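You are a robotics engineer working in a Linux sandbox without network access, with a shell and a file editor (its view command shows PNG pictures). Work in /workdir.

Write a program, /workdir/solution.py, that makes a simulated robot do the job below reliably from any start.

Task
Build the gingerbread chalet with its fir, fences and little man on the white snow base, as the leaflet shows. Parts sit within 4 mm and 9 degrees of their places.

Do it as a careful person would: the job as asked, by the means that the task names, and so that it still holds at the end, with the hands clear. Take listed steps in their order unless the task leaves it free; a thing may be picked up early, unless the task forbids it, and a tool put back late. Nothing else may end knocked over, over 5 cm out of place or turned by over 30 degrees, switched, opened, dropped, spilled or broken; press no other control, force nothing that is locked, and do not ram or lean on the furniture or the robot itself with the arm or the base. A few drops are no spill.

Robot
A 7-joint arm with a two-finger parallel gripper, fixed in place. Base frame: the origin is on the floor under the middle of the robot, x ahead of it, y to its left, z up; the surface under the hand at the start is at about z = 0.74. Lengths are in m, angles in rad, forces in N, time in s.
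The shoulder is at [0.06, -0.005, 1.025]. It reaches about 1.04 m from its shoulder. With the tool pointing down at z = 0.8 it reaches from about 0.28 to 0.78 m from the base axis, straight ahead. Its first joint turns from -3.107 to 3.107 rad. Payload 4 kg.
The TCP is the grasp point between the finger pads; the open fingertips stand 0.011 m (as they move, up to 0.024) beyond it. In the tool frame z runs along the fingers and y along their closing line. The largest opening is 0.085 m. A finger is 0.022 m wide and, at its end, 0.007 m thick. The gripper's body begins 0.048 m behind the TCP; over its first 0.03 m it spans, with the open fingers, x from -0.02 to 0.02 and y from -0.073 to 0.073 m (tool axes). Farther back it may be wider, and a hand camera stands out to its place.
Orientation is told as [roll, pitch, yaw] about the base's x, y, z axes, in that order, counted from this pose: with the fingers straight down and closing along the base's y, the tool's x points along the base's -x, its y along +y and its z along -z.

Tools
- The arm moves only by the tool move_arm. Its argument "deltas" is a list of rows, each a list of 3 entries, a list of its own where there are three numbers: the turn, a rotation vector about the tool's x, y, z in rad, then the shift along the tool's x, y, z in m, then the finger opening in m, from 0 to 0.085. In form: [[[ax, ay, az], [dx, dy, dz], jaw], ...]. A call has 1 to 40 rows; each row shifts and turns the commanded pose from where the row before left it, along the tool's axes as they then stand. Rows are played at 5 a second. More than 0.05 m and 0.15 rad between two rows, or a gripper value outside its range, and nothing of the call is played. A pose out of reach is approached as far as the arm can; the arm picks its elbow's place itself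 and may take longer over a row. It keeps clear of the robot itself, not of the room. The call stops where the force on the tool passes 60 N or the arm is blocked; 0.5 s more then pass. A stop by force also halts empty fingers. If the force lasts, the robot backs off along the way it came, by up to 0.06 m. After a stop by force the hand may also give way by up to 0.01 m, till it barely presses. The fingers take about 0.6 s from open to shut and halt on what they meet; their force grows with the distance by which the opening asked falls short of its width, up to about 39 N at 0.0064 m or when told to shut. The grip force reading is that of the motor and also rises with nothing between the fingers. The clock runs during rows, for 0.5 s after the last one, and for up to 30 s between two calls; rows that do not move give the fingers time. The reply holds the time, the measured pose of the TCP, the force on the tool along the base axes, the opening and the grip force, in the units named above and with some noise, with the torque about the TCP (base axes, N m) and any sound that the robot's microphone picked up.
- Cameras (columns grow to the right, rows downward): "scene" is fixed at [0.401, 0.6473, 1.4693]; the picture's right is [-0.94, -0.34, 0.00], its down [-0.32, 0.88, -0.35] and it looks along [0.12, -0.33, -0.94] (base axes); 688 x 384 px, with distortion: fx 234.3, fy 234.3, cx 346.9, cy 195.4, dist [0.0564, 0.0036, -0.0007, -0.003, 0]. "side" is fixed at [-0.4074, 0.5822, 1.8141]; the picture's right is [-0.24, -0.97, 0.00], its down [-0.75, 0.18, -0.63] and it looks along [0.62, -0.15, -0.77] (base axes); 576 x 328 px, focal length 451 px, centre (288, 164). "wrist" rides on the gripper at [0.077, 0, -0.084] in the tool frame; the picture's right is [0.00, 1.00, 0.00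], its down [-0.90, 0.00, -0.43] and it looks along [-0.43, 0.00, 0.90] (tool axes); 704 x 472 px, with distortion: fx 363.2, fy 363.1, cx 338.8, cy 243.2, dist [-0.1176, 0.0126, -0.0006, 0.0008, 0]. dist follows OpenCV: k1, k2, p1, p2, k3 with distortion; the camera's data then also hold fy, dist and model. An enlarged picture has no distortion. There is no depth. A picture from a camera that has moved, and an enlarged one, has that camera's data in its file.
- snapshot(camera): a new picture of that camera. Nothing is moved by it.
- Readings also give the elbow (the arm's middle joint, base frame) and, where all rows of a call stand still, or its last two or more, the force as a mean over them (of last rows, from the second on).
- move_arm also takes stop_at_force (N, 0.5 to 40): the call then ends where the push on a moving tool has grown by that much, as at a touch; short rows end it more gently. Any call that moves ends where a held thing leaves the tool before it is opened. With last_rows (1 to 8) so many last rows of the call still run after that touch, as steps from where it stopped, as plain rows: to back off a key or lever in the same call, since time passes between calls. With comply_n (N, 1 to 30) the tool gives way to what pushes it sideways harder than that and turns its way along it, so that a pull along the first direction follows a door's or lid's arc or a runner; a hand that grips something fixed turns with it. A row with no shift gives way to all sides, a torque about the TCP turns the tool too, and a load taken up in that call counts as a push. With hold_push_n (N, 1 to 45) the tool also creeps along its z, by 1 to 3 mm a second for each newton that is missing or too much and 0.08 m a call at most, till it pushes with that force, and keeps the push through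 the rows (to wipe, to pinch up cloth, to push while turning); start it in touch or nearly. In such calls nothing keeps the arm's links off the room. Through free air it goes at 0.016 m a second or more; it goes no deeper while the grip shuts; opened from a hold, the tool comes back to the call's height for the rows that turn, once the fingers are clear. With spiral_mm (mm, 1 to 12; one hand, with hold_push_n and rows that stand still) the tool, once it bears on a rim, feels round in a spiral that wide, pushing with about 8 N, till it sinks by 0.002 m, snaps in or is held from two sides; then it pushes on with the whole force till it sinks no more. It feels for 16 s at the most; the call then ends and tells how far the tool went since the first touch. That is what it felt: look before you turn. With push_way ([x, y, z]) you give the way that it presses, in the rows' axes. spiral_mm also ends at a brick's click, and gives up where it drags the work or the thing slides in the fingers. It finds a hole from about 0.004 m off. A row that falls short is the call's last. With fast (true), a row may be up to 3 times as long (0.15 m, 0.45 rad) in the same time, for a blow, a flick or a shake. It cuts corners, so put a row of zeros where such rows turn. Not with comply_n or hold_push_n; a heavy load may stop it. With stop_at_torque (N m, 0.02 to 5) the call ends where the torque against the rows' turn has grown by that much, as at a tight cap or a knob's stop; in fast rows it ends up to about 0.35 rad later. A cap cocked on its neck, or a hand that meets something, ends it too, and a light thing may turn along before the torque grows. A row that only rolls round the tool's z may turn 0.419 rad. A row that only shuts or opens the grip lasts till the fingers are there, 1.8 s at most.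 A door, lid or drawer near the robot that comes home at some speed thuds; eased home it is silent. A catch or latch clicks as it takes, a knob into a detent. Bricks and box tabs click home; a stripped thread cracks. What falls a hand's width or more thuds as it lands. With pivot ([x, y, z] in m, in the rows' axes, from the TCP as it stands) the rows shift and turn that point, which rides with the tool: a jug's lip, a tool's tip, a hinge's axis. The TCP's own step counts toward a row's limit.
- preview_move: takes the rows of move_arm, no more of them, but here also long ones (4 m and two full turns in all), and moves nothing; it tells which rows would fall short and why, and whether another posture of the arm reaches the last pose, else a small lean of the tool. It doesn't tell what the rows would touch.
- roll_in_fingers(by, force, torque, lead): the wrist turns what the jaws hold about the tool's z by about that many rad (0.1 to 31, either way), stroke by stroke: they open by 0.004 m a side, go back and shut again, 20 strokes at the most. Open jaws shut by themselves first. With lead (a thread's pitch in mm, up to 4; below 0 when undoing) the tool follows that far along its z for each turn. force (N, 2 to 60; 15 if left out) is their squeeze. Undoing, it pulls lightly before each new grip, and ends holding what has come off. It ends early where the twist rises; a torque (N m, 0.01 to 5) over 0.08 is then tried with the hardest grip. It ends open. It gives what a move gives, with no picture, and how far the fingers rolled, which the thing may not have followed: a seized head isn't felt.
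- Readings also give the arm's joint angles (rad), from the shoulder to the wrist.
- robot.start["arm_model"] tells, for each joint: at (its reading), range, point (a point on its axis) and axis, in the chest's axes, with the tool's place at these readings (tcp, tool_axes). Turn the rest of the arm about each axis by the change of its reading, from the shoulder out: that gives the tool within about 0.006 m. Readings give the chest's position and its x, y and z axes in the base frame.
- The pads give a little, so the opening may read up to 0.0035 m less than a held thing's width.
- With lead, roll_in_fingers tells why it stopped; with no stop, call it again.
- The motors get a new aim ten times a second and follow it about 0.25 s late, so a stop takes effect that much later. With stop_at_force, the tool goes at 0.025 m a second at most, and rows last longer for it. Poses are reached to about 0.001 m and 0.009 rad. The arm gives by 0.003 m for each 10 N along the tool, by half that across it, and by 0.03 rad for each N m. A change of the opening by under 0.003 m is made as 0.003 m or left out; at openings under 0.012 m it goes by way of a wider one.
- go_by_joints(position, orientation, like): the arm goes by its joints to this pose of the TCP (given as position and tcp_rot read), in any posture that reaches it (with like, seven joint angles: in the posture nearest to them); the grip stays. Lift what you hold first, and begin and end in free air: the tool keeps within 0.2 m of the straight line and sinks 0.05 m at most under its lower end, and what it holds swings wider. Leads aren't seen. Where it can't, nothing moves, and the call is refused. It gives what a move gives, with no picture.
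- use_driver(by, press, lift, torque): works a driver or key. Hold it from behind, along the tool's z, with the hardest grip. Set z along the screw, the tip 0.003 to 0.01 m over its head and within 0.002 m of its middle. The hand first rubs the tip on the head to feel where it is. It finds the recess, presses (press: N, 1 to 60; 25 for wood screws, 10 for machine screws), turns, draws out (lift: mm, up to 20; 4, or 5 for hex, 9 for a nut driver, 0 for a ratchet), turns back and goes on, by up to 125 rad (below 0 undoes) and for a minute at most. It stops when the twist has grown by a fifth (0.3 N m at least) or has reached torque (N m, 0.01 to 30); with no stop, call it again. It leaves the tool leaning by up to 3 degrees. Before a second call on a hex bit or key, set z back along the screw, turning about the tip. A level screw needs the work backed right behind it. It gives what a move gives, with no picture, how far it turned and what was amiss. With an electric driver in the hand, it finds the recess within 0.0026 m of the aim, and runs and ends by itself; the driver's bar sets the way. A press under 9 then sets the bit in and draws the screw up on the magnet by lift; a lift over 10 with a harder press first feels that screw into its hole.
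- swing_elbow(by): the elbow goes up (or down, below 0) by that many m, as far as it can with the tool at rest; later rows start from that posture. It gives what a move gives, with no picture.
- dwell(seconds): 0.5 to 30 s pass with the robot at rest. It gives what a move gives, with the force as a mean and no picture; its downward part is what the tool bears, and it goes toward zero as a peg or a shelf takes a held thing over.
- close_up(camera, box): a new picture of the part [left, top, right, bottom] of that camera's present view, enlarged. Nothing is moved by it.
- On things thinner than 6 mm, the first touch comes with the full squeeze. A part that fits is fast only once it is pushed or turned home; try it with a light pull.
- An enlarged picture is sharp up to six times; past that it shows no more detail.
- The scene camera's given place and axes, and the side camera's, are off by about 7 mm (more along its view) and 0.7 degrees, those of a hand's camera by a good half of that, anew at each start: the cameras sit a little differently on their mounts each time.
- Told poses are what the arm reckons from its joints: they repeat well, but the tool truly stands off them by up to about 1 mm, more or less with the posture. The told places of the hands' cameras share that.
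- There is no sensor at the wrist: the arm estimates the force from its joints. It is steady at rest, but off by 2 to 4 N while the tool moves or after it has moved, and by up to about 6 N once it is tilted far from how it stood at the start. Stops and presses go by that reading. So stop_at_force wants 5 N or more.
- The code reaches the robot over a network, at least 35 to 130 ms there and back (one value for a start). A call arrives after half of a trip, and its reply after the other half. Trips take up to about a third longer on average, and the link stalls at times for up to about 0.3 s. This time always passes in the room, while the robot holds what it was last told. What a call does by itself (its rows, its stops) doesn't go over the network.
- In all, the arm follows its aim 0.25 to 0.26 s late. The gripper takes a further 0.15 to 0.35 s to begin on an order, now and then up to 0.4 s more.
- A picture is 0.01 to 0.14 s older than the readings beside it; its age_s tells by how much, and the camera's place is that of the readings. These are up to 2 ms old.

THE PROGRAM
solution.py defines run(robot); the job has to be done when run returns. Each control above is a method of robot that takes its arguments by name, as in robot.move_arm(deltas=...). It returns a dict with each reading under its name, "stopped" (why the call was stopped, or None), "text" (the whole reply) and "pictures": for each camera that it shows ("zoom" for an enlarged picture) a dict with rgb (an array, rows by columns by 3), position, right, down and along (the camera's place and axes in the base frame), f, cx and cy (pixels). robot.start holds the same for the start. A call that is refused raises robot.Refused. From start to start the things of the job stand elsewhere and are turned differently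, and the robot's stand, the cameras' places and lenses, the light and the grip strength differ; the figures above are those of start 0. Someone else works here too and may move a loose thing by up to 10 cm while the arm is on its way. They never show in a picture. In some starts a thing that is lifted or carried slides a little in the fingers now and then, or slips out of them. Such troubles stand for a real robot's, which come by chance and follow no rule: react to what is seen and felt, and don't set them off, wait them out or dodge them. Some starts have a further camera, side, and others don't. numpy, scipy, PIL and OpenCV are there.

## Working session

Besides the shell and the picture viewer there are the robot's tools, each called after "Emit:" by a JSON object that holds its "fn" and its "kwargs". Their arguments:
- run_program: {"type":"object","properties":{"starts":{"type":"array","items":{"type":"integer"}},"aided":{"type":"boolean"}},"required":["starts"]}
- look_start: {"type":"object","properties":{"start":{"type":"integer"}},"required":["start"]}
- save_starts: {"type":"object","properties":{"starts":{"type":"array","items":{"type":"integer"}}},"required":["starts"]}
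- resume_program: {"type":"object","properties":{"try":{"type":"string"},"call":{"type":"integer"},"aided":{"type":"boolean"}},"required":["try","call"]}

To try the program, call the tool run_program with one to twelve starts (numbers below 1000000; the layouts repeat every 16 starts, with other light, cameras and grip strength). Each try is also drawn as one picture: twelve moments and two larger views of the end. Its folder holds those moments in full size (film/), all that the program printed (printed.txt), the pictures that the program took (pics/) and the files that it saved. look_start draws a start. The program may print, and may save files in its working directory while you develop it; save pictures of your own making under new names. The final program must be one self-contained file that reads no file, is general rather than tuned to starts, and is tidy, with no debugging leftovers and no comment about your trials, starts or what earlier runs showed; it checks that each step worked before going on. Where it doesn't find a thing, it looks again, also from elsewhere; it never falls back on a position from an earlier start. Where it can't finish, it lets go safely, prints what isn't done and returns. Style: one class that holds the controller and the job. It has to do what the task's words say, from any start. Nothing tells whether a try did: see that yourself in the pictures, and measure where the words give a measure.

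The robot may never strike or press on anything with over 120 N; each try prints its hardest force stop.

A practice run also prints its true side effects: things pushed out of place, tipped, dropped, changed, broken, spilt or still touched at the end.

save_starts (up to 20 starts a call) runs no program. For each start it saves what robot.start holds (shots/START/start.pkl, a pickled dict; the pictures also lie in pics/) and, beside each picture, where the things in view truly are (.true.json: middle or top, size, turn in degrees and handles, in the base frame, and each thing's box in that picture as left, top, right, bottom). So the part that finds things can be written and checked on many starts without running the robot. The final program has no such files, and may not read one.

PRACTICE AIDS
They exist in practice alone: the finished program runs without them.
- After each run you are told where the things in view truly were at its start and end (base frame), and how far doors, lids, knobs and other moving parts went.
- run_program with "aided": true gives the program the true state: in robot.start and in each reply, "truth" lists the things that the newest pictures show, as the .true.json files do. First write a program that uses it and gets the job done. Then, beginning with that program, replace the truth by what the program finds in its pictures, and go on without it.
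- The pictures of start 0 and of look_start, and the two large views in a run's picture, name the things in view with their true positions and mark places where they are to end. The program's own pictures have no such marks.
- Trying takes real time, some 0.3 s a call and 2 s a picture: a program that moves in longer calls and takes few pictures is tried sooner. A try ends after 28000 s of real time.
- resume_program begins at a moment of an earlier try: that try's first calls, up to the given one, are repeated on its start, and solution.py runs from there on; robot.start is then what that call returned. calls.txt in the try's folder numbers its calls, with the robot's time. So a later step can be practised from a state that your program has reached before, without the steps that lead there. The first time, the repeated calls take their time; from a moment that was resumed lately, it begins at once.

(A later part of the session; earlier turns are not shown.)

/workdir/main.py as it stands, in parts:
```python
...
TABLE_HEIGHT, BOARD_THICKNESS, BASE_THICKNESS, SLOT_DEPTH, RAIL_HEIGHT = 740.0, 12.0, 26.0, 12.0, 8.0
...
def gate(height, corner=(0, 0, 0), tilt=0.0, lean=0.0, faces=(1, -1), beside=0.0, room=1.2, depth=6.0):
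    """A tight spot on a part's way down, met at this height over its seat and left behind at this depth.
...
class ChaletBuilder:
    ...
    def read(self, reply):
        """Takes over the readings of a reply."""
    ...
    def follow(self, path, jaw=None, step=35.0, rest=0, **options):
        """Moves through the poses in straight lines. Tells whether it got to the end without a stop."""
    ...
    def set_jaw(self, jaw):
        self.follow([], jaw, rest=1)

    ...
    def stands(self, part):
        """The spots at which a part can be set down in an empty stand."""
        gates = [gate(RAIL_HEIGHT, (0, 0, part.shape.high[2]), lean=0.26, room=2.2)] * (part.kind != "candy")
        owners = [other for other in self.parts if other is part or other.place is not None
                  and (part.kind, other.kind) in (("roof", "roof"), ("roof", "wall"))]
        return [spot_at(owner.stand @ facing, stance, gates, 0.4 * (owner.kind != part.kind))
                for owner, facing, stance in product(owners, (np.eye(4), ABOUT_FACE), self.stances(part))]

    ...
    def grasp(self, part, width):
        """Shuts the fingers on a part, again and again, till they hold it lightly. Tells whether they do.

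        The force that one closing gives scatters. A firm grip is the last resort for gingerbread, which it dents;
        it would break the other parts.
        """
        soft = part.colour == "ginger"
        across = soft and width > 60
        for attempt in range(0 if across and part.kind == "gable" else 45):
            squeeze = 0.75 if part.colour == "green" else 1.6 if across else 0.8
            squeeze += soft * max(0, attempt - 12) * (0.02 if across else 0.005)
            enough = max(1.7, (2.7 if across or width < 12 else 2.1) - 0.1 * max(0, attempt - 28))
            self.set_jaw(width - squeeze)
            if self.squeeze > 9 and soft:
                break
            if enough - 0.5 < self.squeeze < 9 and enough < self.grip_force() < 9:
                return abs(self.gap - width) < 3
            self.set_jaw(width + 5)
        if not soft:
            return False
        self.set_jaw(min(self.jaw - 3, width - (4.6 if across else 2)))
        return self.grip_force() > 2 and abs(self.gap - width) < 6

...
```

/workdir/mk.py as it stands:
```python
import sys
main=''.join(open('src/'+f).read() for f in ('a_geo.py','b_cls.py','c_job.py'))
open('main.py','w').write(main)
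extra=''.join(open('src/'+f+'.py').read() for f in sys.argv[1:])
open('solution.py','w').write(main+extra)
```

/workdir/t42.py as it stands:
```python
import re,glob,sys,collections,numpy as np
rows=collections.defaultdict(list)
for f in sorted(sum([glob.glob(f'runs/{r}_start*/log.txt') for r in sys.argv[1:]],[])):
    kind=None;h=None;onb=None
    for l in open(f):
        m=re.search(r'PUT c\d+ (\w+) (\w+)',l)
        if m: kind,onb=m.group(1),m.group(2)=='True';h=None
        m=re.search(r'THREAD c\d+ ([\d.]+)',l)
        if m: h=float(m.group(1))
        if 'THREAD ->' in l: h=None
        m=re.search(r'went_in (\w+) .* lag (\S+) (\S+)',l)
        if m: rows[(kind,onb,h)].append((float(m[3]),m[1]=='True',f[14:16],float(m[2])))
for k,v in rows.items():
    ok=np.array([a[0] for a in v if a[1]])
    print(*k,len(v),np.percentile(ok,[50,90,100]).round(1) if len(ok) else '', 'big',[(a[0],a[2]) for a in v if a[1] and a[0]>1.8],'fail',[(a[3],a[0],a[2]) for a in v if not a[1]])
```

```bash
cd /workdir && for s in 58 59 60; do echo "== $s"; grep -E "FAULT|False \[|-> False|FIND.*False|sway|BRING.*(door|man|upper)" runs/045_start$s/log.txt | cut -c1-100 | head -30; done
```

```text
== 58
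  336 FAULT base
  381 PUT -> False
  381 PUT -> False
  482 FAULT door
  504 BRING c333 door True
  746  mv c472 False [207.7 514.2 816.7] err  F [-3.0 -0.5 -1.9] gap 79.7 0.0 {}
  751  mv c476 False [208.2 514.4 816.9] err  F [-3.0 0.0 -3.5] gap 79.7 0.0 {}
  957  sway -0.48
  960  sway -0.09
  962  sway 0.00
  962 FAULT fir
  993 BRING c628 upper_fir True
 1342 FAULT man
 1355 PICK -> False
 1364 FIND c930 man False 0.00 [0.00 0.00 0.00][0 0 0]
 1494 BRING c1007 man True
== 59
  293  went_in False [-1.10 62.57 0.25][-1 4 -34] lag -4.6 -2.3
  321 FAULT base
  349 PUT -> False
  349 PUT -> False
  373  went_in False [0.13 8.37 -3.24][83 -2 -1] lag 5.9 6.7
  454 FAULT door
  474 BRING c317 door True
  631  mv c406 False [280.3 571.3 816.3] err  F [-1.0 -2.5 -3.5] gap 79.5 0.0 {}
  637  mv c410 False [280.0 570.8 816.1] err  F [-0.7 -2.0 -3.5] gap 79.5 0.1 {}
  642  mv c414 False [279.7 570.7 815.7] err  F [-2.0 -1.8 -4.4] gap 77.1 1.4 {}
  646  mv c416 False [279.4 570.7 815.1] err  F [-2.3 -1.9 -4.0] gap 78.7 2.2 {}
  650  mv c420 False [278.9 571.3 814.9] err  F [-2.4 -0.9 -4.0] gap 79.5 0.1 {}
  656  mv c424 False [278.4 571.2 815.0] err  F [-2.6 -1.4 -4.3] gap 77.1 1.7 {}
  816  sway 0.48
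  819  sway 0.36
  821  sway 0.46
  821 FAULT fir
  826  went_in False [-7.21 67.56 2.79][-4 4 -80] lag -2.0 3.0
  827  sway -7.65
  858 BRING c565 upper_fir True
  997 FAULT man
 1005 PICK -> False
 1013 FIND c671 man False 0.00 [0.00 0.00 0.00][0 0 0]
 1125 BRING c741 man True
== 60
  353 FAULT base
  377 PUT -> False
  377 PUT -> False
  464 FAULT door
  486 BRING c304 door True
  705  mv c415 False [468.0 239.9 857.7] err [0.0 -0.1 0.6][-3 2 -5] F [-0.8 1.1 -0.1] gap 76.0 4.1 
  705  went_in False [0.15 0.79 -0.45][5 2 -2] lag 0.2 0.8
  707 PUT -> False
  882  sway 0.08
  885  sway 0.30
  887  sway 0.38
  887 FAULT fir
  922 BRING c556 upper_fir True
 1050 FAULT man
 1062 PICK -> False
 1071 FIND c646 man False 0.00 [0.00 0.00 0.00][0 0 0]
 1197 BRING c720 man True
```

```bash
cd /workdir && awk '$1>=696 && $1<=740' runs/045_start60/log.txt | grep -v "^ *[0-9]* fit" | cut -c1-200 | head -40; echo; awk '$1>=362 && $1<=385' runs/045_start59/log.txt | grep -v "^ *[0-9]* fit" | cut -c1-160 | head -20
```

```text
  698  watch [0.00 0.02 -0.11][-1 3 0] F [-2.3 3.2 0.7] 76.0/3.8
  700  watch [0.18 0.22 1.21][2 -21 1] F [-1.8 4.7 -3.7] 76.0/3.8
  700  THREAD c411 11.5
  701  settle 0 [0.2 -0.1 0.1] [-2 -2 -3] F [-2.2 2.2 -2.2]
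  704  watch [-0.02 -0.02 0.04][1 3 1] F [-1.1 3.3 -1.7] 76.0/3.8
  704  went_in True [0.07 5.11 -1.37][5 1 -1] lag -0.5 0.1
  704  THREAD -> True
  705 TEXT stopped in row 2: the held thing left the tool; the commanded pose is now the measured one | None []
  705  mv c415 False [468.0 239.9 857.7] err [0.0 -0.1 0.6][-3 2 -5] F [-0.8 1.1 -0.1] gap 76.0 4.1 {'stop_at_force': 10}
  705  went_in False [0.15 0.79 -0.45][5 2 -2] lag 0.2 0.8
  707 PUT -> False
  707 PUT c416 roof True
  713  watch [-0.09 -0.23 -0.53][-1 9 0] F [-2.1 2.1 -1.9] 76.0/3.8
  717  watch [0.02 -0.00 -0.03][-1 1 1] F [0.8 2.0 -0.9] 76.0/3.4
  718  watch [-0.08 0.80 0.13][2 -5 -2] F [-0.6 3.0 -2.0] 76.0/3.4
  718  THREAD c425 11.5
  720  settle 0 [0.2 0.2 -0.1] [3 0 1] F [0.6 1.8 -2.8]
  722  watch [-0.11 0.02 -0.06][1 1 -1] F [-2.5 1.2 -1.3] 76.0/4.0
  722  went_in True [-0.25 5.64 -0.62][-2 -0 -1] lag -0.0 0.2
  722  THREAD -> True
  724  watch [-0.06 0.05 -0.03][1 1 -1] F [-0.5 2.9 1.4] 76.0/4.2
  724  went_in True [-0.21 0.92 -0.30][3 -2 -1] lag 0.4 0.7
  724 PUT -> True

  362  watch [-0.03 0.02 0.05][-1 -0 -1] F [-0.8 0.0 -1.4] 28.0/3.2
  364  watch [0.01 -0.00 0.05][-2 0 0] F [0.1 -0.8 -2.1] 28.0/2.5
  364  THREAD c249 8.0
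  368  settle 3 [0.4 0.4 0.4] [5 0 -1] F [-1.1 -0.8 -4.1]
  373  watch [0.02 6.22 -3.51][85 0 1] F [-1.8 -1.1 -0.1] 28.0/2.7
  373  went_in False [0.13 8.37 -3.24][83 -2 -1] lag 5.9 6.7
  375  watch [-0.02 0.02 0.07][-2 0 0] F [-0.9 -1.0 -1.0] 28.0/2.1
  379  settle 2 [-0.5 -0.1 0.1] [0 0 1] F [-0.8 -0.7 -1.5]
  384  watch [0.03 0.24 0.02][-1 0 -0] F [-0.6 0.8 -0.5] 28.0/2.1
  384  went_in True [-0.57 1.85 0.29][-1 -2 -1] lag -0.2 -0.1
  384  THREAD -> True
  385  watch [-0.00 0.01 0.03][-1 0 -0] F [-0.8 1.1 0.3] 28.0/2.8
  385  went_in True [-0.63 -0.27 0.06][-4 -2 -1] lag -0.8 -0.7
  385 PUT -> True
```

```bash
cd /workdir && python3 - <<'EOF'
c=open('src/c_job.py').read()
c=c.replace('''        soft = part.colour == "ginger"
        across''','''        soft, take = part.colour == "ginger", self.aim
        across''')
c=c.replace('''            self.set_jaw(width + 5)
        if not soft''','''            self.follow([take], width + 5)
        if not soft''')
c=c.replace('''        gates = [gate(RAIL_HEIGHT, (0, 0, part.shape.high[2]), lean=0.26, room=2.2)] * (part.kind != "candy")
''','''        lean, room = (0.26, 2.2) if part.kind == "roof" else (0.3, 1.2)
        gates = [gate(RAIL_HEIGHT, (0, 0, part.shape.high[2]), lean=lean, room=room)] * (part.kind != "candy")
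''')
open('src/c_job.py','w').write(c)
EOF
python3 mk.py dev; diff <(cat src_bak12/c_job.py) src/c_job.py; awk 'length>120' main.py
```

```text
159c159,160
<         gates = [gate(RAIL_HEIGHT, (0, 0, part.shape.high[2]), lean=0.26, room=2.2)] * (part.kind != "candy")
---
>         lean, room = (0.26, 2.2) if part.kind == "roof" else (0.3, 1.2)
>         gates = [gate(RAIL_HEIGHT, (0, 0, part.shape.high[2]), lean=lean, room=room)] * (part.kind != "candy")
270c271
<         soft = part.colour == "ginger"
---
>         soft, take = part.colour == "ginger", self.aim
281c282
<             self.set_jaw(width + 5)
---
>             self.follow([take], width + 5)
```

Emit:
{"fn": "run_program", "kwargs": {"starts": [62,64,65,66,67,68,69,70,71,72,73,74]}}

```text
start 62: the program ran to its end; ended at 1068 s after 756 calls; force stops 0; side effects: none; picture: runs/046_start62/film.png
truly, at the start (base frame, m): snow base middle [0.496, -0.139, 0.765], turned -89.0 degrees; gingerbread gable middle [0.521, 0.062, 0.805], turned -89.0 degrees; gingerbread wall middle [0.411, 0.059, 0.781], turned -89.0 degrees; gingerbread roof middle [0.498, 0.182, 0.791], turned -89.0 degrees; white chocolate fence middle [0.453, -0.44, 0.772], turned -89.0 degrees; gingerbread gable middle [0.576, 0.063, 0.805], turned -89.0 degrees; gingerbread wall middle [0.466, 0.061, 0.781], turned -89.0 degrees; gingerbread roof middle [0.558, 0.183, 0.791], turned -89.0 degrees; white chocolate fence middle [0.508, -0.438, 0.772], turned -89.0 degrees; candy stick middle [0.428, 0.18, 0.766], turned -159.0 degrees; chocolate door middle [0.563, -0.437, 0.779], turned -89.0 degrees; fir half with a split top middle [0.53, -0.323, 0.79], turned -89.0 degrees; fir half with a split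 foot middle [0.585, -0.321, 0.799], turned -89.0 degrees; gingerbread man middle [0.446, -0.325, 0.787], turned -89.0 degrees; chalet board middle [0.486, -0.139, 0.752], turned -89.0 degrees; chalet leaflet middle [0.792, -0.014, 0.873], turned -93.0 degrees
truly, at the end (base frame, m): snow base middle [0.496, -0.138, 0.765], turned -89.0 degrees; gingerbread gable middle [0.565, -0.107, 0.819], turned 92.0 degrees; gingerbread wall middle [0.527, -0.148, 0.795], turned -178.0 degrees; gingerbread roof middle [0.525, -0.076, 0.847], turned -178.0 degrees; white chocolate fence middle [0.424, -0.062, 0.786], turned -89.0 degrees; gingerbread gable middle [0.485, -0.109, 0.819], turned 92.0 degrees; gingerbread wall middle [0.524, -0.068, 0.795], turned -178.0 degrees; gingerbread roof middle [0.527, -0.139, 0.847], turned 2.0 degrees; white chocolate fence middle [0.427, -0.158, 0.786], turned -89.0 degrees; candy stick middle [0.525, -0.108, 0.88], turned 149.0 degrees; chocolate door middle [0.472, -0.109, 0.793], turned -88.0 degrees; fir half with a split top middle [0.533, -0.215, 0.804], turned -89.0 degrees; fir half with a split foot middle [0.532, -0.216, 0.813], turned 1.0 degrees; gingerbread man middle [0.448, -0.218, 0.801], turned -89.0 degrees; chalet board middle [0.486, -0.139, 0.752], turned -89.0 degrees
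The chalet is built.

start 64: the program ran to its end; ended at 965 s after 642 calls; force stops 0; side effects: none; picture: runs/046_start64/film.png
truly, at the start (base frame, m): snow base middle [0.442, 0.343, 0.765], turned -45.0 degrees; gingerbread gable middle [0.322, 0.506, 0.805], turned -45.0 degrees; gingerbread wall middle [0.244, 0.428, 0.781], turned -45.0 degrees; gingerbread roof middle [0.223, 0.576, 0.791], turned -45.0 degrees; white chocolate fence middle [0.619, 0.095, 0.772], turned -45.0 degrees; gingerbread gable middle [0.361, 0.544, 0.805], turned -45.0 degrees; gingerbread wall middle [0.283, 0.467, 0.781], turned -45.0 degrees; gingerbread roof middle [0.265, 0.619, 0.791], turned -45.0 degrees; white chocolate fence middle [0.658, 0.134, 0.772], turned -45.0 degrees; candy stick middle [0.173, 0.527, 0.766], turned -116.0 degrees; chocolate door middle [0.697, 0.173, 0.779], turned -45.0 degrees; fir half with a split top middle [0.594, 0.233, 0.79], turned -45.0 degrees; fir half with a split foot middle [0.633, 0.272, 0.799], turned -45.0 degrees; gingerbread man middle [0.534, 0.173, 0.787], turned -45.0 degrees; chalet board middle [0.435, 0.336, 0.752], turned -45.0 degrees
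truly, at the end (base frame, m): snow base middle [0.442, 0.343, 0.765], turned -45.0 degrees; gingerbread gable middle [0.47, 0.414, 0.819], turned -45.0 degrees; gingerbread wall middle [0.47, 0.357, 0.795], turned -136.0 degrees; gingerbread roof middle [0.464, 0.363, 0.847], turned 45.0 degrees; white chocolate fence middle [0.338, 0.348, 0.786], turned -45.0 degrees; gingerbread gable middle [0.414, 0.357, 0.819], turned -45.0 degrees; gingerbread wall middle [0.414, 0.414, 0.795], turned -135.0 degrees; gingerbread roof middle [0.42, 0.408, 0.847], turned -135.0 degrees; white chocolate fence middle [0.405, 0.281, 0.786], turned -45.0 degrees; candy stick middle [0.442, 0.385, 0.88], turned 43.0 degrees; chocolate door middle [0.404, 0.347, 0.793], turned -45.0 degrees; fir half with a split top middle [0.522, 0.312, 0.804], turned -45.0 degrees; fir half with a split foot middle [0.522, 0.313, 0.813], turned 45.0 degrees; gingerbread man middle [0.462, 0.252, 0.801], turned -45.0 degrees; chalet board middle [0.435, 0.336, 0.752], turned -45.0 degrees; chalet leaflet middle [0.624, 0.587, 0.873], turned -51.0 degrees
The chalet is built.

start 65: the program ran to its end; ended at 1143 s after 700 calls; force stops 0; side effects: none; picture: runs/046_start65/film.png
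truly, at the start (base frame, m): snow base middle [0.582, 0.332, 0.765], turned -44.0 degrees; gingerbread gable middle [0.46, 0.494, 0.805], turned -44.0 degrees; gingerbread wall middle [0.383, 0.415, 0.781], turned -44.0 degrees; gingerbread roof middle [0.361, 0.563, 0.791], turned -44.0 degrees; white chocolate fence middle [0.761, 0.087, 0.772], turned -44.0 degrees; gingerbread gable middle [0.499, 0.533, 0.805], turned -44.0 degrees; gingerbread wall middle [0.422, 0.454, 0.781], turned -44.0 degrees; gingerbread roof middle [0.403, 0.606, 0.791], turned -44.0 degrees; white chocolate fence middle [0.8, 0.126, 0.772], turned -44.0 degrees; candy stick middle [0.312, 0.514, 0.766], turned -115.0 degrees; chocolate door middle [0.838, 0.165, 0.779], turned -44.0 degrees; fir half with a split top middle [0.735, 0.224, 0.79], turned -44.0 degrees; fir half with a split foot middle [0.774, 0.263, 0.799], turned -44.0 degrees; gingerbread man middle [0.676, 0.163, 0.787], turned -44.0 degrees; chalet board middle [0.575, 0.325, 0.752], turned -44.0 degrees
truly, at the end (base frame, m): snow base middle [0.582, 0.332, 0.765], turned -44.0 degrees; gingerbread gable middle [0.609, 0.404, 0.819], turned 135.0 degrees; gingerbread wall middle [0.609, 0.346, 0.795], turned -134.0 degrees; gingerbread roof middle [0.56, 0.398, 0.847], turned -135.0 degrees; white chocolate fence middle [0.477, 0.337, 0.786], turned -44.0 degrees; gingerbread gable middle [0.553, 0.346, 0.819], turned 135.0 degrees; gingerbread wall middle [0.553, 0.403, 0.795], turned -134.0 degrees; gingerbread roof middle [0.604, 0.354, 0.847], turned 45.0 degrees; white chocolate fence middle [0.547, 0.27, 0.786], turned -44.0 degrees; candy stick middle [0.581, 0.375, 0.88], turned -122.0 degrees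; chocolate door middle [0.545, 0.337, 0.793], turned -44.0 degrees; fir half with a split top middle [0.662, 0.303, 0.804], turned -44.0 degrees; fir half with a split foot middle [0.662, 0.302, 0.813], turned 46.0 degrees; gingerbread man middle [0.603, 0.242, 0.801], turned -44.0 degrees; chalet board middle [0.575, 0.325, 0.752], turned -44.0 degrees; chalet leaflet middle [0.803, 0.539, 0.873], turned -49.0 degrees
The chalet is built.

start 66: the program ran to its end; ended at 1099 s after 699 calls; force stops 0; side effects: none; picture: runs/046_start66/film.png
truly, at the start (base frame, m): snow base middle [0.484, -0.096, 0.765], turned 171.0 degrees; gingerbread gable middle [0.535, 0.08, 0.805], turned -90.0 degrees; gingerbread wall middle [0.425, 0.08, 0.781], turned -90.0 degrees; gingerbread roof middle [0.515, 0.2, 0.791], turned -90.0 degrees; white chocolate fence middle [0.455, -0.42, 0.772], turned -90.0 degrees; gingerbread gable middle [0.59, 0.08, 0.805], turned -90.0 degrees; gingerbread wall middle [0.48, 0.08, 0.781], turned -90.0 degrees; gingerbread roof middle [0.575, 0.2, 0.791], turned -90.0 degrees; white chocolate fence middle [0.51, -0.42, 0.772], turned -90.0 degrees; candy stick middle [0.445, 0.2, 0.766], turned -102.0 degrees; chocolate door middle [0.565, -0.42, 0.779], turned -90.0 degrees; fir half with a split top middle [0.535, -0.305, 0.79], turned -90.0 degrees; fir half with a split foot middle [0.59, -0.305, 0.799], turned -90.0 degrees; gingerbread man middle [0.45, -0.305, 0.787], turned -90.0 degrees; chalet board middle [0.495, -0.12, 0.752], turned -90.0 degrees
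truly, at the end (base frame, m): snow base middle [0.484, -0.096, 0.765], turned 171.0 degrees; gingerbread gable middle [0.503, -0.17, 0.819], turned 171.0 degrees; gingerbread wall middle [0.469, -0.125, 0.795], turned 81.0 degrees; gingerbread roof middle [0.54, -0.136, 0.847], turned 81.0 degrees; white chocolate fence middle [0.573, -0.039, 0.786], turned 171.0 degrees; gingerbread gable middle [0.515, -0.091, 0.819], turned 171.0 degrees; gingerbread wall middle [0.548, -0.137, 0.795], turned 81.0 degrees; gingerbread roof middle [0.478, -0.126, 0.847], turned -99.0 degrees; white chocolate fence middle [0.478, -0.024, 0.786], turned 171.0 degrees; candy stick middle [0.509, -0.131, 0.88], turned 91.0 degrees; chocolate door middle [0.517, -0.077, 0.793], turned 171.0 degrees; fir half with a split top middle [0.401, -0.118, 0.804], turned -9.0 degrees; fir half with a split foot middle [0.402, -0.118, 0.813], turned -99.0 degrees; gingerbread man middle [0.414, -0.034, 0.801], turned 171.0 degrees; chalet board middle [0.495, -0.12, 0.752], turned -90.0 degrees; chalet leaflet middle [0.797, -0.04, 0.873], turned -92.0 degrees
The chalet is built.

start 67: the program ran to its end; ended at 1626 s after 1087 calls; force stops 0; side effects: none; picture: runs/046_start67/film.png
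truly, at the start (base frame, m): snow base middle [0.537, 0.368, 0.765], turned -129.0 degrees; gingerbread gable middle [0.407, 0.563, 0.805], turned -46.0 degrees; gingerbread wall middle [0.328, 0.486, 0.781], turned -46.0 degrees; gingerbread roof middle [0.31, 0.635, 0.791], turned -46.0 degrees; white chocolate fence middle [0.697, 0.147, 0.772], turned -46.0 degrees; gingerbread gable middle [0.447, 0.601, 0.805], turned -46.0 degrees; gingerbread wall middle [0.368, 0.524, 0.781], turned -46.0 degrees; gingerbread roof middle [0.353, 0.677, 0.791], turned -46.0 degrees; white chocolate fence middle [0.736, 0.185, 0.772], turned -46.0 degrees; candy stick middle [0.259, 0.586, 0.766], turned -116.0 degrees; chocolate door middle [0.776, 0.223, 0.779], turned -46.0 degrees; fir half with a split top middle [0.675, 0.285, 0.79], turned -46.0 degrees; fir half with a split foot middle [0.714, 0.323, 0.799], turned -46.0 degrees; gingerbread man middle [0.613, 0.226, 0.787], turned -46.0 degrees; chalet board middle [0.517, 0.391, 0.752], turned -46.0 degrees
truly, at the end (base frame, m): snow base middle [0.537, 0.368, 0.765], turned -129.0 degrees; gingerbread gable middle [0.611, 0.347, 0.819], turned -128.0 degrees; gingerbread wall middle [0.555, 0.341, 0.795], turned 142.0 degrees; gingerbread roof middle [0.6, 0.396, 0.847], turned 142.0 degrees; white chocolate fence middle [0.531, 0.472, 0.786], turned -129.0 degrees; gingerbread gable middle [0.548, 0.397, 0.819], turned 52.0 degrees; gingerbread wall middle [0.605, 0.404, 0.795], turned 141.0 degrees; gingerbread roof middle [0.56, 0.347, 0.847], turned -38.0 degrees; white chocolate fence middle [0.471, 0.398, 0.786], turned -129.0 degrees; candy stick middle [0.579, 0.372, 0.88], turned 158.0 degrees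; chocolate door middle [0.537, 0.406, 0.793], turned -129.0 degrees; fir half with a split top middle [0.515, 0.285, 0.804], turned 52.0 degrees; fir half with a split foot middle [0.516, 0.285, 0.813], turned 142.0 degrees; gingerbread man middle [0.449, 0.338, 0.801], turned -128.0 degrees; chalet board middle [0.517, 0.391, 0.752], turned -46.0 degrees
The chalet is built.

start 68: the program ran to its end; ended at 1106 s after 739 calls; force stops 0; side effects: none; picture: runs/046_start68/film.png
truly, at the start (base frame, m): snow base middle [0.444, 0.34, 0.765], turned 37.0 degrees; gingerbread gable middle [0.299, 0.527, 0.805], turned -45.0 degrees; gingerbread wall middle [0.222, 0.449, 0.781], turned -45.0 degrees; gingerbread roof middle [0.199, 0.597, 0.791], turned -45.0 degrees; white chocolate fence middle [0.599, 0.119, 0.772], turned -45.0 degrees; gingerbread gable middle [0.337, 0.567, 0.805], turned -45.0 degrees; gingerbread wall middle [0.26, 0.488, 0.781], turned -45.0 degrees; gingerbread roof middle [0.241, 0.64, 0.791], turned -45.0 degrees; white chocolate fence middle [0.637, 0.159, 0.772], turned -45.0 degrees; candy stick middle [0.15, 0.548, 0.766], turned -127.0 degrees; chocolate door middle [0.676, 0.198, 0.779], turned -45.0 degrees; fir half with a split top middle [0.573, 0.257, 0.79], turned -45.0 degrees; fir half with a split foot middle [0.612, 0.296, 0.799], turned -45.0 degrees; gingerbread man middle [0.513, 0.197, 0.787], turned -45.0 degrees; chalet board middle [0.413, 0.359, 0.752], turned -45.0 degrees
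truly, at the end (base frame, m): snow base middle [0.444, 0.34, 0.765], turned 37.0 degrees; gingerbread gable middle [0.378, 0.378, 0.819], turned -143.0 degrees; gingerbread wall middle [0.434, 0.37, 0.795], turned -53.0 degrees; gingerbread roof middle [0.427, 0.366, 0.847], turned 127.0 degrees; white chocolate fence middle [0.424, 0.238, 0.786], turned 37.0 degrees; gingerbread gable middle [0.427, 0.314, 0.819], turned -143.0 degrees; gingerbread wall middle [0.371, 0.322, 0.795], turned -53.0 degrees; gingerbread roof middle [0.377, 0.328, 0.847], turned -53.0 degrees; white chocolate fence middle [0.5, 0.295, 0.786], turned 37.0 degrees; candy stick middle [0.402, 0.346, 0.88], turned -94.0 degrees; chocolate door middle [0.434, 0.304, 0.793], turned 37.0 degrees; fir half with a split top middle [0.486, 0.415, 0.804], turned 37.0 degrees; fir half with a split foot middle [0.486, 0.415, 0.813], turned 127.0 degrees; gingerbread man middle [0.537, 0.347, 0.801], turned 37.0 degrees; chalet board middle [0.413, 0.359, 0.752], turned -45.0 degrees; chalet leaflet middle [0.627, 0.58, 0.873], turned -55.0 degrees
The chalet is built.

start 69: the program ran to its end; ended at 1033 s after 670 calls; force stops 0; side effects: none; picture: runs/046_start69/film.png
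truly, at the start (base frame, m): snow base middle [0.501, 0.054, 0.765], turned -8.0 degrees; gingerbread gable middle [0.531, 0.219, 0.805], turned -90.0 degrees; gingerbread wall middle [0.421, 0.219, 0.781], turned -90.0 degrees; gingerbread roof middle [0.511, 0.339, 0.791], turned -90.0 degrees; white chocolate fence middle [0.451, -0.281, 0.772], turned -90.0 degrees; gingerbread gable middle [0.586, 0.219, 0.805], turned -90.0 degrees; gingerbread wall middle [0.476, 0.219, 0.781], turned -90.0 degrees; gingerbread roof middle [0.571, 0.339, 0.791], turned -90.0 degrees; white chocolate fence middle [0.506, -0.281, 0.772], turned -90.0 degrees; candy stick middle [0.441, 0.339, 0.766], turned -152.0 degrees; chocolate door middle [0.561, -0.281, 0.779], turned -90.0 degrees; fir half with a split top middle [0.531, -0.166, 0.79], turned -90.0 degrees; fir half with a split foot middle [0.586, -0.166, 0.799], turned -90.0 degrees; gingerbread man middle [0.446, -0.166, 0.787], turned -90.0 degrees; chalet board middle [0.491, 0.019, 0.752], turned -90.0 degrees
truly, at the end (base frame, m): snow base middle [0.501, 0.054, 0.765], turned -8.0 degrees; gingerbread gable middle [0.481, 0.128, 0.819], turned 172.0 degrees; gingerbread wall middle [0.515, 0.083, 0.795], turned -98.0 degrees; gingerbread roof middle [0.506, 0.084, 0.847], turned 82.0 degrees; white chocolate fence middle [0.414, -0.004, 0.786], turned -8.0 degrees; gingerbread gable middle [0.469, 0.048, 0.819], turned 172.0 degrees; gingerbread wall middle [0.436, 0.093, 0.795], turned -98.0 degrees; gingerbread roof middle [0.444, 0.092, 0.847], turned -98.0 degrees; white chocolate fence middle [0.508, -0.018, 0.786], turned -8.0 degrees; candy stick middle [0.475, 0.088, 0.88], turned -6.0 degrees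; chocolate door middle [0.468, 0.035, 0.793], turned -8.0 degrees; fir half with a split top middle [0.583, 0.078, 0.804], turned -8.0 degrees; fir half with a split foot middle [0.583, 0.077, 0.813], turned 82.0 degrees; gingerbread man middle [0.571, -0.007, 0.801], turned -8.0 degrees; chalet leaflet middle [0.755, 0.111, 0.873], turned -89.0 degrees; chalet board middle [0.491, 0.019, 0.752], turned -90.0 degrees
The chalet is built.

start 70: the program ran to its end; ended at 1131 s after 825 calls; force stops 0; side effects: none; picture: runs/046_start70/film.png
truly, at the start (base frame, m): snow base middle [0.407, 0.449, 0.765], turned -45.0 degrees; gingerbread gable middle [0.287, 0.612, 0.805], turned -45.0 degrees; gingerbread wall middle [0.209, 0.534, 0.781], turned -45.0 degrees; gingerbread roof middle [0.188, 0.682, 0.791], turned -45.0 degrees; white chocolate fence middle [0.583, 0.201, 0.772], turned -45.0 degrees; gingerbread gable middle [0.325, 0.65, 0.805], turned -45.0 degrees; gingerbread wall middle [0.248, 0.573, 0.781], turned -45.0 degrees; gingerbread roof middle [0.23, 0.725, 0.791], turned -45.0 degrees; white chocolate fence middle [0.622, 0.24, 0.772], turned -45.0 degrees; candy stick middle [0.138, 0.633, 0.766], turned -116.0 degrees; chocolate door middle [0.661, 0.279, 0.779], turned -45.0 degrees; fir half with a split top middle [0.559, 0.339, 0.79], turned -45.0 degrees; fir half with a split foot middle [0.598, 0.378, 0.799], turned -45.0 degrees; gingerbread man middle [0.499, 0.279, 0.787], turned -45.0 degrees
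truly, at the end (base frame, m): snow base middle [0.407, 0.449, 0.765], turned -45.0 degrees; gingerbread gable middle [0.436, 0.52, 0.819], turned -45.0 degrees; gingerbread wall middle [0.435, 0.463, 0.795], turned -135.0 degrees; gingerbread roof middle [0.429, 0.469, 0.847], turned 45.0 degrees; white chocolate fence middle [0.302, 0.454, 0.786], turned -45.0 degrees; gingerbread gable middle [0.379, 0.463, 0.819], turned -45.0 degrees; gingerbread wall middle [0.38, 0.52, 0.795], turned -135.0 degrees; gingerbread roof middle [0.385, 0.514, 0.847], turned -135.0 degrees; white chocolate fence middle [0.369, 0.387, 0.786], turned -45.0 degrees; candy stick middle [0.407, 0.492, 0.88], turned 135.0 degrees; chocolate door middle [0.369, 0.453, 0.793], turned -45.0 degrees; fir half with a split top middle [0.487, 0.419, 0.804], turned -45.0 degrees; fir half with a split foot middle [0.487, 0.418, 0.813], turned 45.0 degrees; gingerbread man middle [0.426, 0.358, 0.801], turned -45.0 degrees; chalet board middle [0.4, 0.442, 0.752], turned -45.0 degrees; chalet leaflet middle [0.659, 0.613, 0.873], turned -49.0 degrees
The chalet is built.

start 71: the program ran to its end; ended at 963 s after 652 calls; force stops 0; side effects: none; picture: runs/046_start71/film.png
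truly, at the start (base frame, m): snow base middle [0.499, -0.216, 0.765], turned -87.0 degrees; gingerbread gable middle [0.521, -0.015, 0.805], turned -87.0 degrees; gingerbread wall middle [0.411, -0.019, 0.781], turned -87.0 degrees; gingerbread roof middle [0.495, 0.104, 0.791], turned -87.0 degrees; white chocolate fence middle [0.463, -0.518, 0.772], turned -87.0 degrees; gingerbread gable middle [0.576, -0.012, 0.805], turned -87.0 degrees; gingerbread wall middle [0.466, -0.017, 0.781], turned -87.0 degrees; gingerbread roof middle [0.555, 0.107, 0.791], turned -87.0 degrees; white chocolate fence middle [0.518, -0.515, 0.772], turned -87.0 degrees; candy stick middle [0.425, 0.101, 0.766], turned -158.0 degrees; chocolate door middle [0.573, -0.513, 0.779], turned -87.0 degrees; fir half with a split top middle [0.538, -0.399, 0.79], turned -87.0 degrees; fir half with a split foot middle [0.593, -0.397, 0.799], turned -87.0 degrees; gingerbread man middle [0.453, -0.403, 0.787], turned -87.0 degrees; chalet board middle [0.49, -0.216, 0.752], turned -87.0 degrees
truly, at the end (base frame, m): snow base middle [0.499, -0.216, 0.765], turned -87.0 degrees; gingerbread gable middle [0.569, -0.183, 0.819], turned -87.0 degrees; gingerbread wall middle [0.531, -0.224, 0.795], turned 3.0 degrees; gingerbread roof middle [0.527, -0.153, 0.847], turned -177.0 degrees; white chocolate fence middle [0.426, -0.141, 0.786], turned -88.0 degrees; gingerbread gable middle [0.488, -0.186, 0.819], turned -87.0 degrees; gingerbread wall middle [0.527, -0.144, 0.795], turned 3.0 degrees; gingerbread roof middle [0.531, -0.216, 0.847], turned 3.0 degrees; white chocolate fence middle [0.43, -0.236, 0.786], turned -88.0 degrees; candy stick middle [0.529, -0.185, 0.88], turned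 93.0 degrees; chocolate door middle [0.475, -0.187, 0.793], turned -87.0 degrees; fir half with a split top middle [0.537, -0.292, 0.804], turned -87.0 degrees; fir half with a split foot middle [0.538, -0.292, 0.813], turned 3.0 degrees; gingerbread man middle [0.453, -0.295, 0.801], turned -87.0 degrees; chalet board middle [0.49, -0.216, 0.752], turned -87.0 degrees; chalet leaflet middle [0.782, -0.268, 0.873], turned -87.0 degrees
The chalet is built.

start 72: the program ran to its end; ended at 943 s after 611 calls; force stops 0; side effects: none; picture: runs/046_start72/film.png
truly, at the start (base frame, m): snow base middle [0.442, 0.343, 0.765], turned -45.0 degrees; gingerbread gable middle [0.322, 0.506, 0.805], turned -45.0 degrees; gingerbread wall middle [0.244, 0.428, 0.781], turned -45.0 degrees; gingerbread roof middle [0.223, 0.576, 0.791], turned -45.0 degrees; white chocolate fence middle [0.619, 0.095, 0.772], turned -45.0 degrees; gingerbread gable middle [0.361, 0.544, 0.805], turned -45.0 degrees; gingerbread wall middle [0.283, 0.467, 0.781], turned -45.0 degrees; gingerbread roof middle [0.265, 0.619, 0.791], turned -45.0 degrees; white chocolate fence middle [0.658, 0.134, 0.772], turned -45.0 degrees; candy stick middle [0.173, 0.527, 0.766], turned -116.0 degrees; chocolate door middle [0.697, 0.173, 0.779], turned -45.0 degrees; fir half with a split top middle [0.594, 0.233, 0.79], turned -45.0 degrees; fir half with a split foot middle [0.633, 0.272, 0.799], turned -45.0 degrees; gingerbread man middle [0.534, 0.173, 0.787], turned -45.0 degrees; chalet board middle [0.435, 0.336, 0.752], turned -45.0 degrees; chalet leaflet middle [0.668, 0.546, 0.873], turned -31.0 degrees
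truly, at the end (base frame, m): snow base middle [0.442, 0.343, 0.765], turned -45.0 degrees; gingerbread gable middle [0.47, 0.414, 0.819], turned 136.0 degrees; gingerbread wall middle [0.47, 0.357, 0.795], turned -135.0 degrees; gingerbread roof middle [0.464, 0.363, 0.847], turned 45.0 degrees; white chocolate fence middle [0.337, 0.349, 0.786], turned -45.0 degrees; gingerbread gable middle [0.414, 0.357, 0.819], turned -45.0 degrees; gingerbread wall middle [0.413, 0.413, 0.795], turned -135.0 degrees; gingerbread roof middle [0.42, 0.407, 0.847], turned -135.0 degrees; white chocolate fence middle [0.405, 0.281, 0.786], turned -45.0 degrees; candy stick middle [0.442, 0.385, 0.88], turned 135.0 degrees; chocolate door middle [0.404, 0.348, 0.793], turned -45.0 degrees; fir half with a split top middle [0.522, 0.313, 0.804], turned -45.0 degrees; fir half with a split foot middle [0.522, 0.312, 0.813], turned 45.0 degrees; gingerbread man middle [0.461, 0.252, 0.801], turned -45.0 degrees; chalet board middle [0.435, 0.336, 0.752], turned -45.0 degrees; chalet leaflet middle [0.668, 0.546, 0.873], turned -31.0 degrees
The chalet is built.

start 73: the program ran to its end; ended at 1228 s after 859 calls; force stops 0; side effects: none; picture: runs/046_start73/film.png
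truly, at the start (base frame, m): snow base middle [0.592, 0.358, 0.765], turned -43.0 degrees; gingerbread gable middle [0.449, 0.514, 0.805], turned -45.0 degrees; gingerbread wall middle [0.371, 0.437, 0.781], turned -45.0 degrees; gingerbread roof middle [0.35, 0.585, 0.791], turned -45.0 degrees; white chocolate fence middle [0.745, 0.104, 0.772], turned -45.0 degrees; gingerbread gable middle [0.488, 0.553, 0.805], turned -45.0 degrees; gingerbread wall middle [0.41, 0.476, 0.781], turned -45.0 degrees; gingerbread roof middle [0.393, 0.628, 0.791], turned -45.0 degrees; white chocolate fence middle [0.784, 0.143, 0.772], turned -45.0 degrees; candy stick middle [0.301, 0.536, 0.766], turned -127.0 degrees; chocolate door middle [0.823, 0.182, 0.779], turned -45.0 degrees; fir half with a split top middle [0.721, 0.242, 0.79], turned -45.0 degrees; fir half with a split foot middle [0.76, 0.281, 0.799], turned -45.0 degrees; gingerbread man middle [0.661, 0.182, 0.787], turned -45.0 degrees; chalet board middle [0.562, 0.345, 0.752], turned -45.0 degrees
truly, at the end (base frame, m): snow base middle [0.592, 0.358, 0.765], turned -43.0 degrees; gingerbread gable middle [0.563, 0.372, 0.819], turned 137.0 degrees; gingerbread wall middle [0.621, 0.374, 0.795], turned -133.0 degrees; gingerbread roof middle [0.568, 0.423, 0.847], turned -133.0 degrees; white chocolate fence middle [0.487, 0.359, 0.786], turned -43.0 degrees; gingerbread gable middle [0.618, 0.431, 0.819], turned 137.0 degrees; gingerbread wall middle [0.562, 0.428, 0.795], turned -133.0 degrees; gingerbread roof middle [0.615, 0.381, 0.847], turned 47.0 degrees; white chocolate fence middle [0.558, 0.295, 0.786], turned -43.0 degrees; candy stick middle [0.591, 0.402, 0.88], turned -43.0 degrees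; chocolate door middle [0.554, 0.361, 0.793], turned -43.0 degrees; fir half with a split top middle [0.673, 0.331, 0.804], turned -42.0 degrees; fir half with a split foot middle [0.673, 0.331, 0.813], turned 48.0 degrees; gingerbread man middle [0.616, 0.268, 0.801], turned -42.0 degrees; chalet board middle [0.562, 0.345, 0.752], turned -45.0 degrees; chalet leaflet middle [0.742, 0.617, 0.873], turned -29.0 degrees
The chalet is built.

start 74: the program ran to its end; ended at 1138 s after 745 calls; force stops 0; side effects: none; picture: runs/046_start74/film.png
truly, at the start (base frame, m): snow base middle [0.412, 0.464, 0.765], turned 61.0 degrees; gingerbread gable middle [0.293, 0.6, 0.805], turned -44.0 degrees; gingerbread wall middle [0.216, 0.522, 0.781], turned -44.0 degrees; gingerbread roof middle [0.194, 0.67, 0.791], turned -44.0 degrees; white chocolate fence middle [0.594, 0.193, 0.772], turned -44.0 degrees; gingerbread gable middle [0.332, 0.64, 0.805], turned -44.0 degrees; gingerbread wall middle [0.255, 0.561, 0.781], turned -44.0 degrees; gingerbread roof middle [0.236, 0.713, 0.791], turned -44.0 degrees; white chocolate fence middle [0.633, 0.232, 0.772], turned -44.0 degrees; candy stick middle [0.145, 0.62, 0.766], turned -119.0 degrees; chocolate door middle [0.671, 0.272, 0.779], turned -44.0 degrees; fir half with a split top middle [0.568, 0.331, 0.79], turned -44.0 degrees; fir half with a split foot middle [0.607, 0.37, 0.799], turned -44.0 degrees; gingerbread man middle [0.508, 0.27, 0.787], turned -44.0 degrees; chalet board middle [0.408, 0.432, 0.752], turned -44.0 degrees
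truly, at the end (base frame, m): snow base middle [0.412, 0.464, 0.765], turned 61.0 degrees; gingerbread gable middle [0.336, 0.472, 0.819], turned -119.0 degrees; gingerbread wall middle [0.352, 0.417, 0.795], turned 152.0 degrees; gingerbread roof middle [0.387, 0.479, 0.847], turned 151.0 degrees; white chocolate fence middle [0.436, 0.362, 0.786], turned 61.0 degrees; gingerbread gable middle [0.406, 0.433, 0.819], turned -119.0 degrees; gingerbread wall middle [0.389, 0.488, 0.795], turned 152.0 degrees; gingerbread roof middle [0.356, 0.425, 0.847], turned -29.0 degrees; white chocolate fence middle [0.482, 0.446, 0.786], turned 61.0 degrees; candy stick middle [0.371, 0.452, 0.88], turned 151.0 degrees; chocolate door middle [0.418, 0.427, 0.793], turned 62.0 degrees; fir half with a split top middle [0.418, 0.549, 0.804], turned 61.0 degrees; fir half with a split foot middle [0.419, 0.55, 0.813], turned -29.0 degrees; gingerbread man middle [0.493, 0.509, 0.801], turned 62.0 degrees; chalet board middle [0.408, 0.432, 0.752], turned -44.0 degrees; chalet leaflet middle [0.679, 0.581, 0.873], turned -40.0 degrees
The chalet is built.
```

```bash
cd /workdir && cp solution.py sol_046.py && rm -rf src_bak13 && cp -r src src_bak13 && python3 t42.py 046 | sed "s/'//g" | grep -v "big \[\] fail \[\]" | cut -c1-260; for s in runs/046_start*; do echo $s $(grep -E "PICK ->|PUT ->|FIND|grasp|THREAD ->" $s/log.txt | grep -E "False" | awk '{print $1,$2,$3,$4,$5}' | tr '\n' ';' | cut -c1-300) "| sounds:" $(grep TEXT $s/log.txt | grep -vc "| None \[\]"); done; grep -E "BRING|grasp" runs/046_start67/log.txt | awk '{print $1,$2,$3,$4,NF}' | tr '\n' ';'
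```

```text
gable True 12.0 26 [0.4 0.9 1.6] big [] fail [(-3.6, 5.4, 62), (-5.8, 6.7, 64)]
gable True None 24 [0.2 0.8 1.9] big [(1.9, 69)] fail []
wall True 88.0 25 [0.  0.5 0.6] big [] fail [(3.8, 4.1, 65)]
wall True None 24 [-0.1  0.6  2. ] big [(2.0, 67)] fail []
roof True 11.5 28 [0.2 0.6 1. ] big [] fail [(2.8, 3.8, 67), (3.1, 4.6, 67), (2.6, 3.6, 67), (3.1, 3.7, 67)]
roof True None 24 [0.4 1.  2.3] big [(2.3, 73)] fail []
runs/046_start62 | sounds: 0
runs/046_start64 484 PICK -> False ; | sounds: 0
runs/046_start65 645 PUT -> False ;648 PUT -> False ;657 PUT -> False ; | sounds: 0
runs/046_start66 | sounds: 0
runs/046_start67 696 THREAD -> False ;698 PUT -> False ;714 THREAD -> False ;716 PUT -> False ;811 THREAD -> False ;813 PUT -> False ;827 THREAD -> False ;828 PUT -> False ;879 FIND c645 roof False;898 FIND c660 roof False;1057 PICK -> False ; | sounds: 0
runs/046_start68 | sounds: 0
runs/046_start69 | sounds: 0
runs/046_start70 | sounds: 0
runs/046_start71 | sounds: 0
runs/046_start72 464 PICK -> False ; | sounds: 0
runs/046_start73 | sounds: 0
runs/046_start74 | sounds: 0
84 grasp True 9.6/2.8 7;128 BRING c86 gable 5;238 grasp True 9.6/2.4 14;274 BRING c208 gable 5;382 grasp True 10.0/1.8 10;432 BRING c335 wall 5;529 grasp True 10.0/2.1 11;576 BRING c447 wall 5;595 grasp True 28.0/1.1 8;641 BRING c483 door 5;676 grasp True 8.0/1.0 9;790 grasp True 8.0/0.7 8;995 grasp True 8.0/0.5 8;1041 BRING c744 roof 5;1112 grasp True 8.0/3.6 7;1179 grasp True 76.8/1.9 9;1236 BRING c839 roof 5;1258 grasp True 12.8/2.2 11;1286 BRING c874 candy 5;1304 grasp True 8.0/3.1 7;1349 BRING c911 lower_fir 5;1377 grasp True 8.0/4.2 7;1420 BRING c962 upper_fir 5;1445 grasp True 56.0/1.2 9;1486 BRING c999 fence 5;1512 grasp True 56.0/1.4 8;1547 BRING c1036 fence 5;1584 grasp True 8.0/1.6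 10;1623 BRING c1085 man 5;
```

```bash
cd /workdir && awk '$1>=641 && $1<=1045' runs/046_start67/log.txt | grep -vE "^ *[0-9]+ fit|filled|settle" | cut -c1-150 | head -70; echo ==65; awk '$1>=600 && $1<=690' runs/046_start65/log.txt | grep -vE "filled|settle|roof\*" | cut -c1-150 | head -36
```

```text
  641 FIND c483 door True 0.15 [-0.27 0.55 -0.16][3 -2 -1]
  641 BRING c483 door True
  641 PICK c483 roof [0 65 0] [0.00 -1.00 0.00] [-1.00 0.00 0.00] cost 0.01 True real 840
  676  grasp True 8.0/1.0 8.0/0.4 7.6/3.8 7.6/4.1 7.6/3.9 7.6/3.8
  677 PICK -> True
  677 PUT c505 roof True
  686  watch [-5.27 0.00 0.28][3 2 13] F [0.9 -1.7 -0.1] 7.6/4.2
  689  watch [1.83 -0.22 0.00][0 0 43] F [-0.2 -1.7 0.3] 7.6/4.2
  691  watch [0.08 -0.01 0.00][0 -0 2] F [1.2 -0.3 -0.7] 7.6/4.2
  691  THREAD c513 11.5
  694  watch [-0.09 0.01 -0.07][-1 2 -2] F [0.2 -0.2 3.1] 7.6/4.2
  694  went_in False [-0.43 9.13 -1.92][-8 -6 -3] lag 2.8 3.8
  696  watch [0.00 -0.00 0.06][1 -2 0] F [-0.2 -1.6 -2.4] 8.0/3.4
  696  THREAD -> False
  698 PUT -> False
  698 PUT c519 roof True
  700  watch [1.83 -0.20 0.01][0 -1 38] F [-0.8 -0.8 -1.1] 8.0/4.0
  704  watch [-1.31 0.21 0.01][0 0 -31] F [0.1 -1.8 -0.4] 7.6/3.6
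  706  watch [0.03 -0.00 -0.01][-0 -0 1] F [0.2 0.2 -0.9] 7.6/3.5
  706  THREAD c527 11.5
  713  watch [0.00 -0.00 0.05][0 1 0] F [-0.2 0.6 2.1] 7.6/4.1
  713  went_in False [-0.16 9.72 -2.75][-10 -1 -7] lag 3.1 4.6
  714  watch [-0.03 0.00 -0.12][-1 -2 -1] F [-1.6 -0.4 -1.5] 7.6/3.3
  714  THREAD -> False
  716 PUT -> False
  716 PUT c536 roof False
  724  watch [-0.10 0.01 -0.00][0 -1 -2] F [-0.1 0.9 -0.2] 7.6/4.0
  729  watch [0.09 -0.01 0.01][0 -1 2] F [0.6 0.7 -0.8] 7.6/3.8
  731  watch [0.00 -0.00 0.01][0 -0 0] F [-0.2 0.1 -0.5] 7.6/3.7
  731  THREAD c544 8.0
  739  watch [-0.37 0.05 0.12][1 4 -9] F [-1.5 -0.5 -0.5] 7.6/4.1
  739  went_in True [-1.28 2.29 0.71][2 2 -10] lag -0.3 0.9
  739  THREAD -> True
  740  watch [-0.58 0.08 -0.05][-1 -0 -14] F [0.4 -0.4 -1.6] 7.6/3.5
  740  went_in True [-1.34 -0.09 0.54][3 3 -16] lag -1.5 0.3
  740 PUT -> True
  766 FIND c567 roof True 0.32 [-0.37 -0.31 1.80][-21 9 10]
  766 PICK c567 roof [0 65 0] [0.00 -1.00 0.00] [-1.00 0.00 0.00] cost 0.01 True real 1014
  790  grasp True 8.0/0.7 8.0/3.9 8.0/3.8 8.0/3.7 8.0/3.9
  792 PICK -> True
  792 PUT c585 roof True
  800  watch [-5.29 0.77 0.33][3 2 -71] F [-0.9 -0.3 -1.3] 8.0/3.7
  804  watch [0.07 -0.02 0.02][-0 -0 2] F [0.0 -1.0 0.8] 8.0/3.8
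  806  watch [-0.12 0.04 0.10][-1 1 -3] F [1.4 0.0 -0.7] 8.0/3.8
  806  THREAD c593 11.5
  810  watch [0.16 -0.06 -0.23][1 -2 4] F [2.3 1.8 4.2] 7.6/3.0
  810  went_in False [0.29 8.86 -2.04][-8 2 -3] lag 2.6 3.6
  811  watch [-0.04 0.02 -0.09][-1 2 -1] F [0.0 0.8 0.4] 8.0/3.9
  811  THREAD -> False
  813 PUT -> False
  813 PUT c600 roof True
  816  watch [-0.12 0.04 0.06][-0 -1 -3] F [-0.6 -1.3 -0.5] 8.0/4.1
  819  watch [0.06 -0.02 -0.04][0 -0 1] F [0.9 0.0 -0.7] 8.0/3.8
  821  watch [0.06 -0.02 0.22][-2 1 1] F [-1.3 -0.1 0.0] 8.0/3.6
  821  THREAD c608 11.5
  825  watch [0.01 -0.00 -0.14][3 1 0] F [0.0 0.8 2.5] 7.6/3.2
  825  went_in False [-0.77 9.17 -1.42][-7 -4 -1] lag 3.1 3.7
  827  watch [-0.07 0.03 -0.08][-1 -0 -2] F [0.5 -0.9 -0.7] 8.0/3.7
  827  THREAD -> False
  828 PUT -> False
  828 PUT c615 roof False
  837  watch [0.08 -0.05 -0.03][-0 -0 2] F [-0.1 0.4 -0.5] 8.0/3.4
  843  watch [0.03 -0.02 0.02][1 -1 1] F [0.4 0.3 -1.6] 7.6/3.6
  844  watch [-0.01 0.01 0.04][-1 -0 -0] F [0.3 -0.2 1.5] 7.6/4.2
  844  THREAD c623 8.0
  851  watch [-0.22 0.13 0.06][4 -3 -5] F [1.1 0.7 -0.6] 8.0/4.1
  851  went_in True [-0.44 1.47 0.08][10 -4 -3] lag -0.7 -0.3
  851  THREAD -> True
  852  watch [0.02 -0.01 0.17][-2 0 0] F [0.5 0.1 -0.5] 7.6/3.5
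  852  went_in True [-0.45 0.66 -0.22][0 -5 -0] lag 0.2 0.2
==65
  610 fit148 L[73] roof 0.95/155 [-0.00 0.22 -0.21][-1 1 0]
  619 TEXT stopped in row 1: the held thing left the tool; the commanded pose is now the measured one | None []
  619  mv c380 False [393.9 598.2 817.4] err  F [2.4 -2.9 1.2] gap 77.5 1.1 {}
  625 TEXT stopped in row 1: the held thing left the tool; the commanded pose is now the measured one | None []
  625  mv c384 False [393.6 597.9 817.3] err  F [2.1 -3.5 1.4] gap 80.9 0.0 {}
  633  grasp True 77.2/1.6 77.5/1.1 76.7/1.9 77.2/2.0 75.9/3.7 76.4/4.5 76.4/4.0 76.4/4.3
  635 PICK -> True
  635 PUT c392 roof True
  645 PUT -> False
  645 PUT c394 roof True
  648 PUT -> False
  648 PUT c396 roof False
  657 PUT -> False
```

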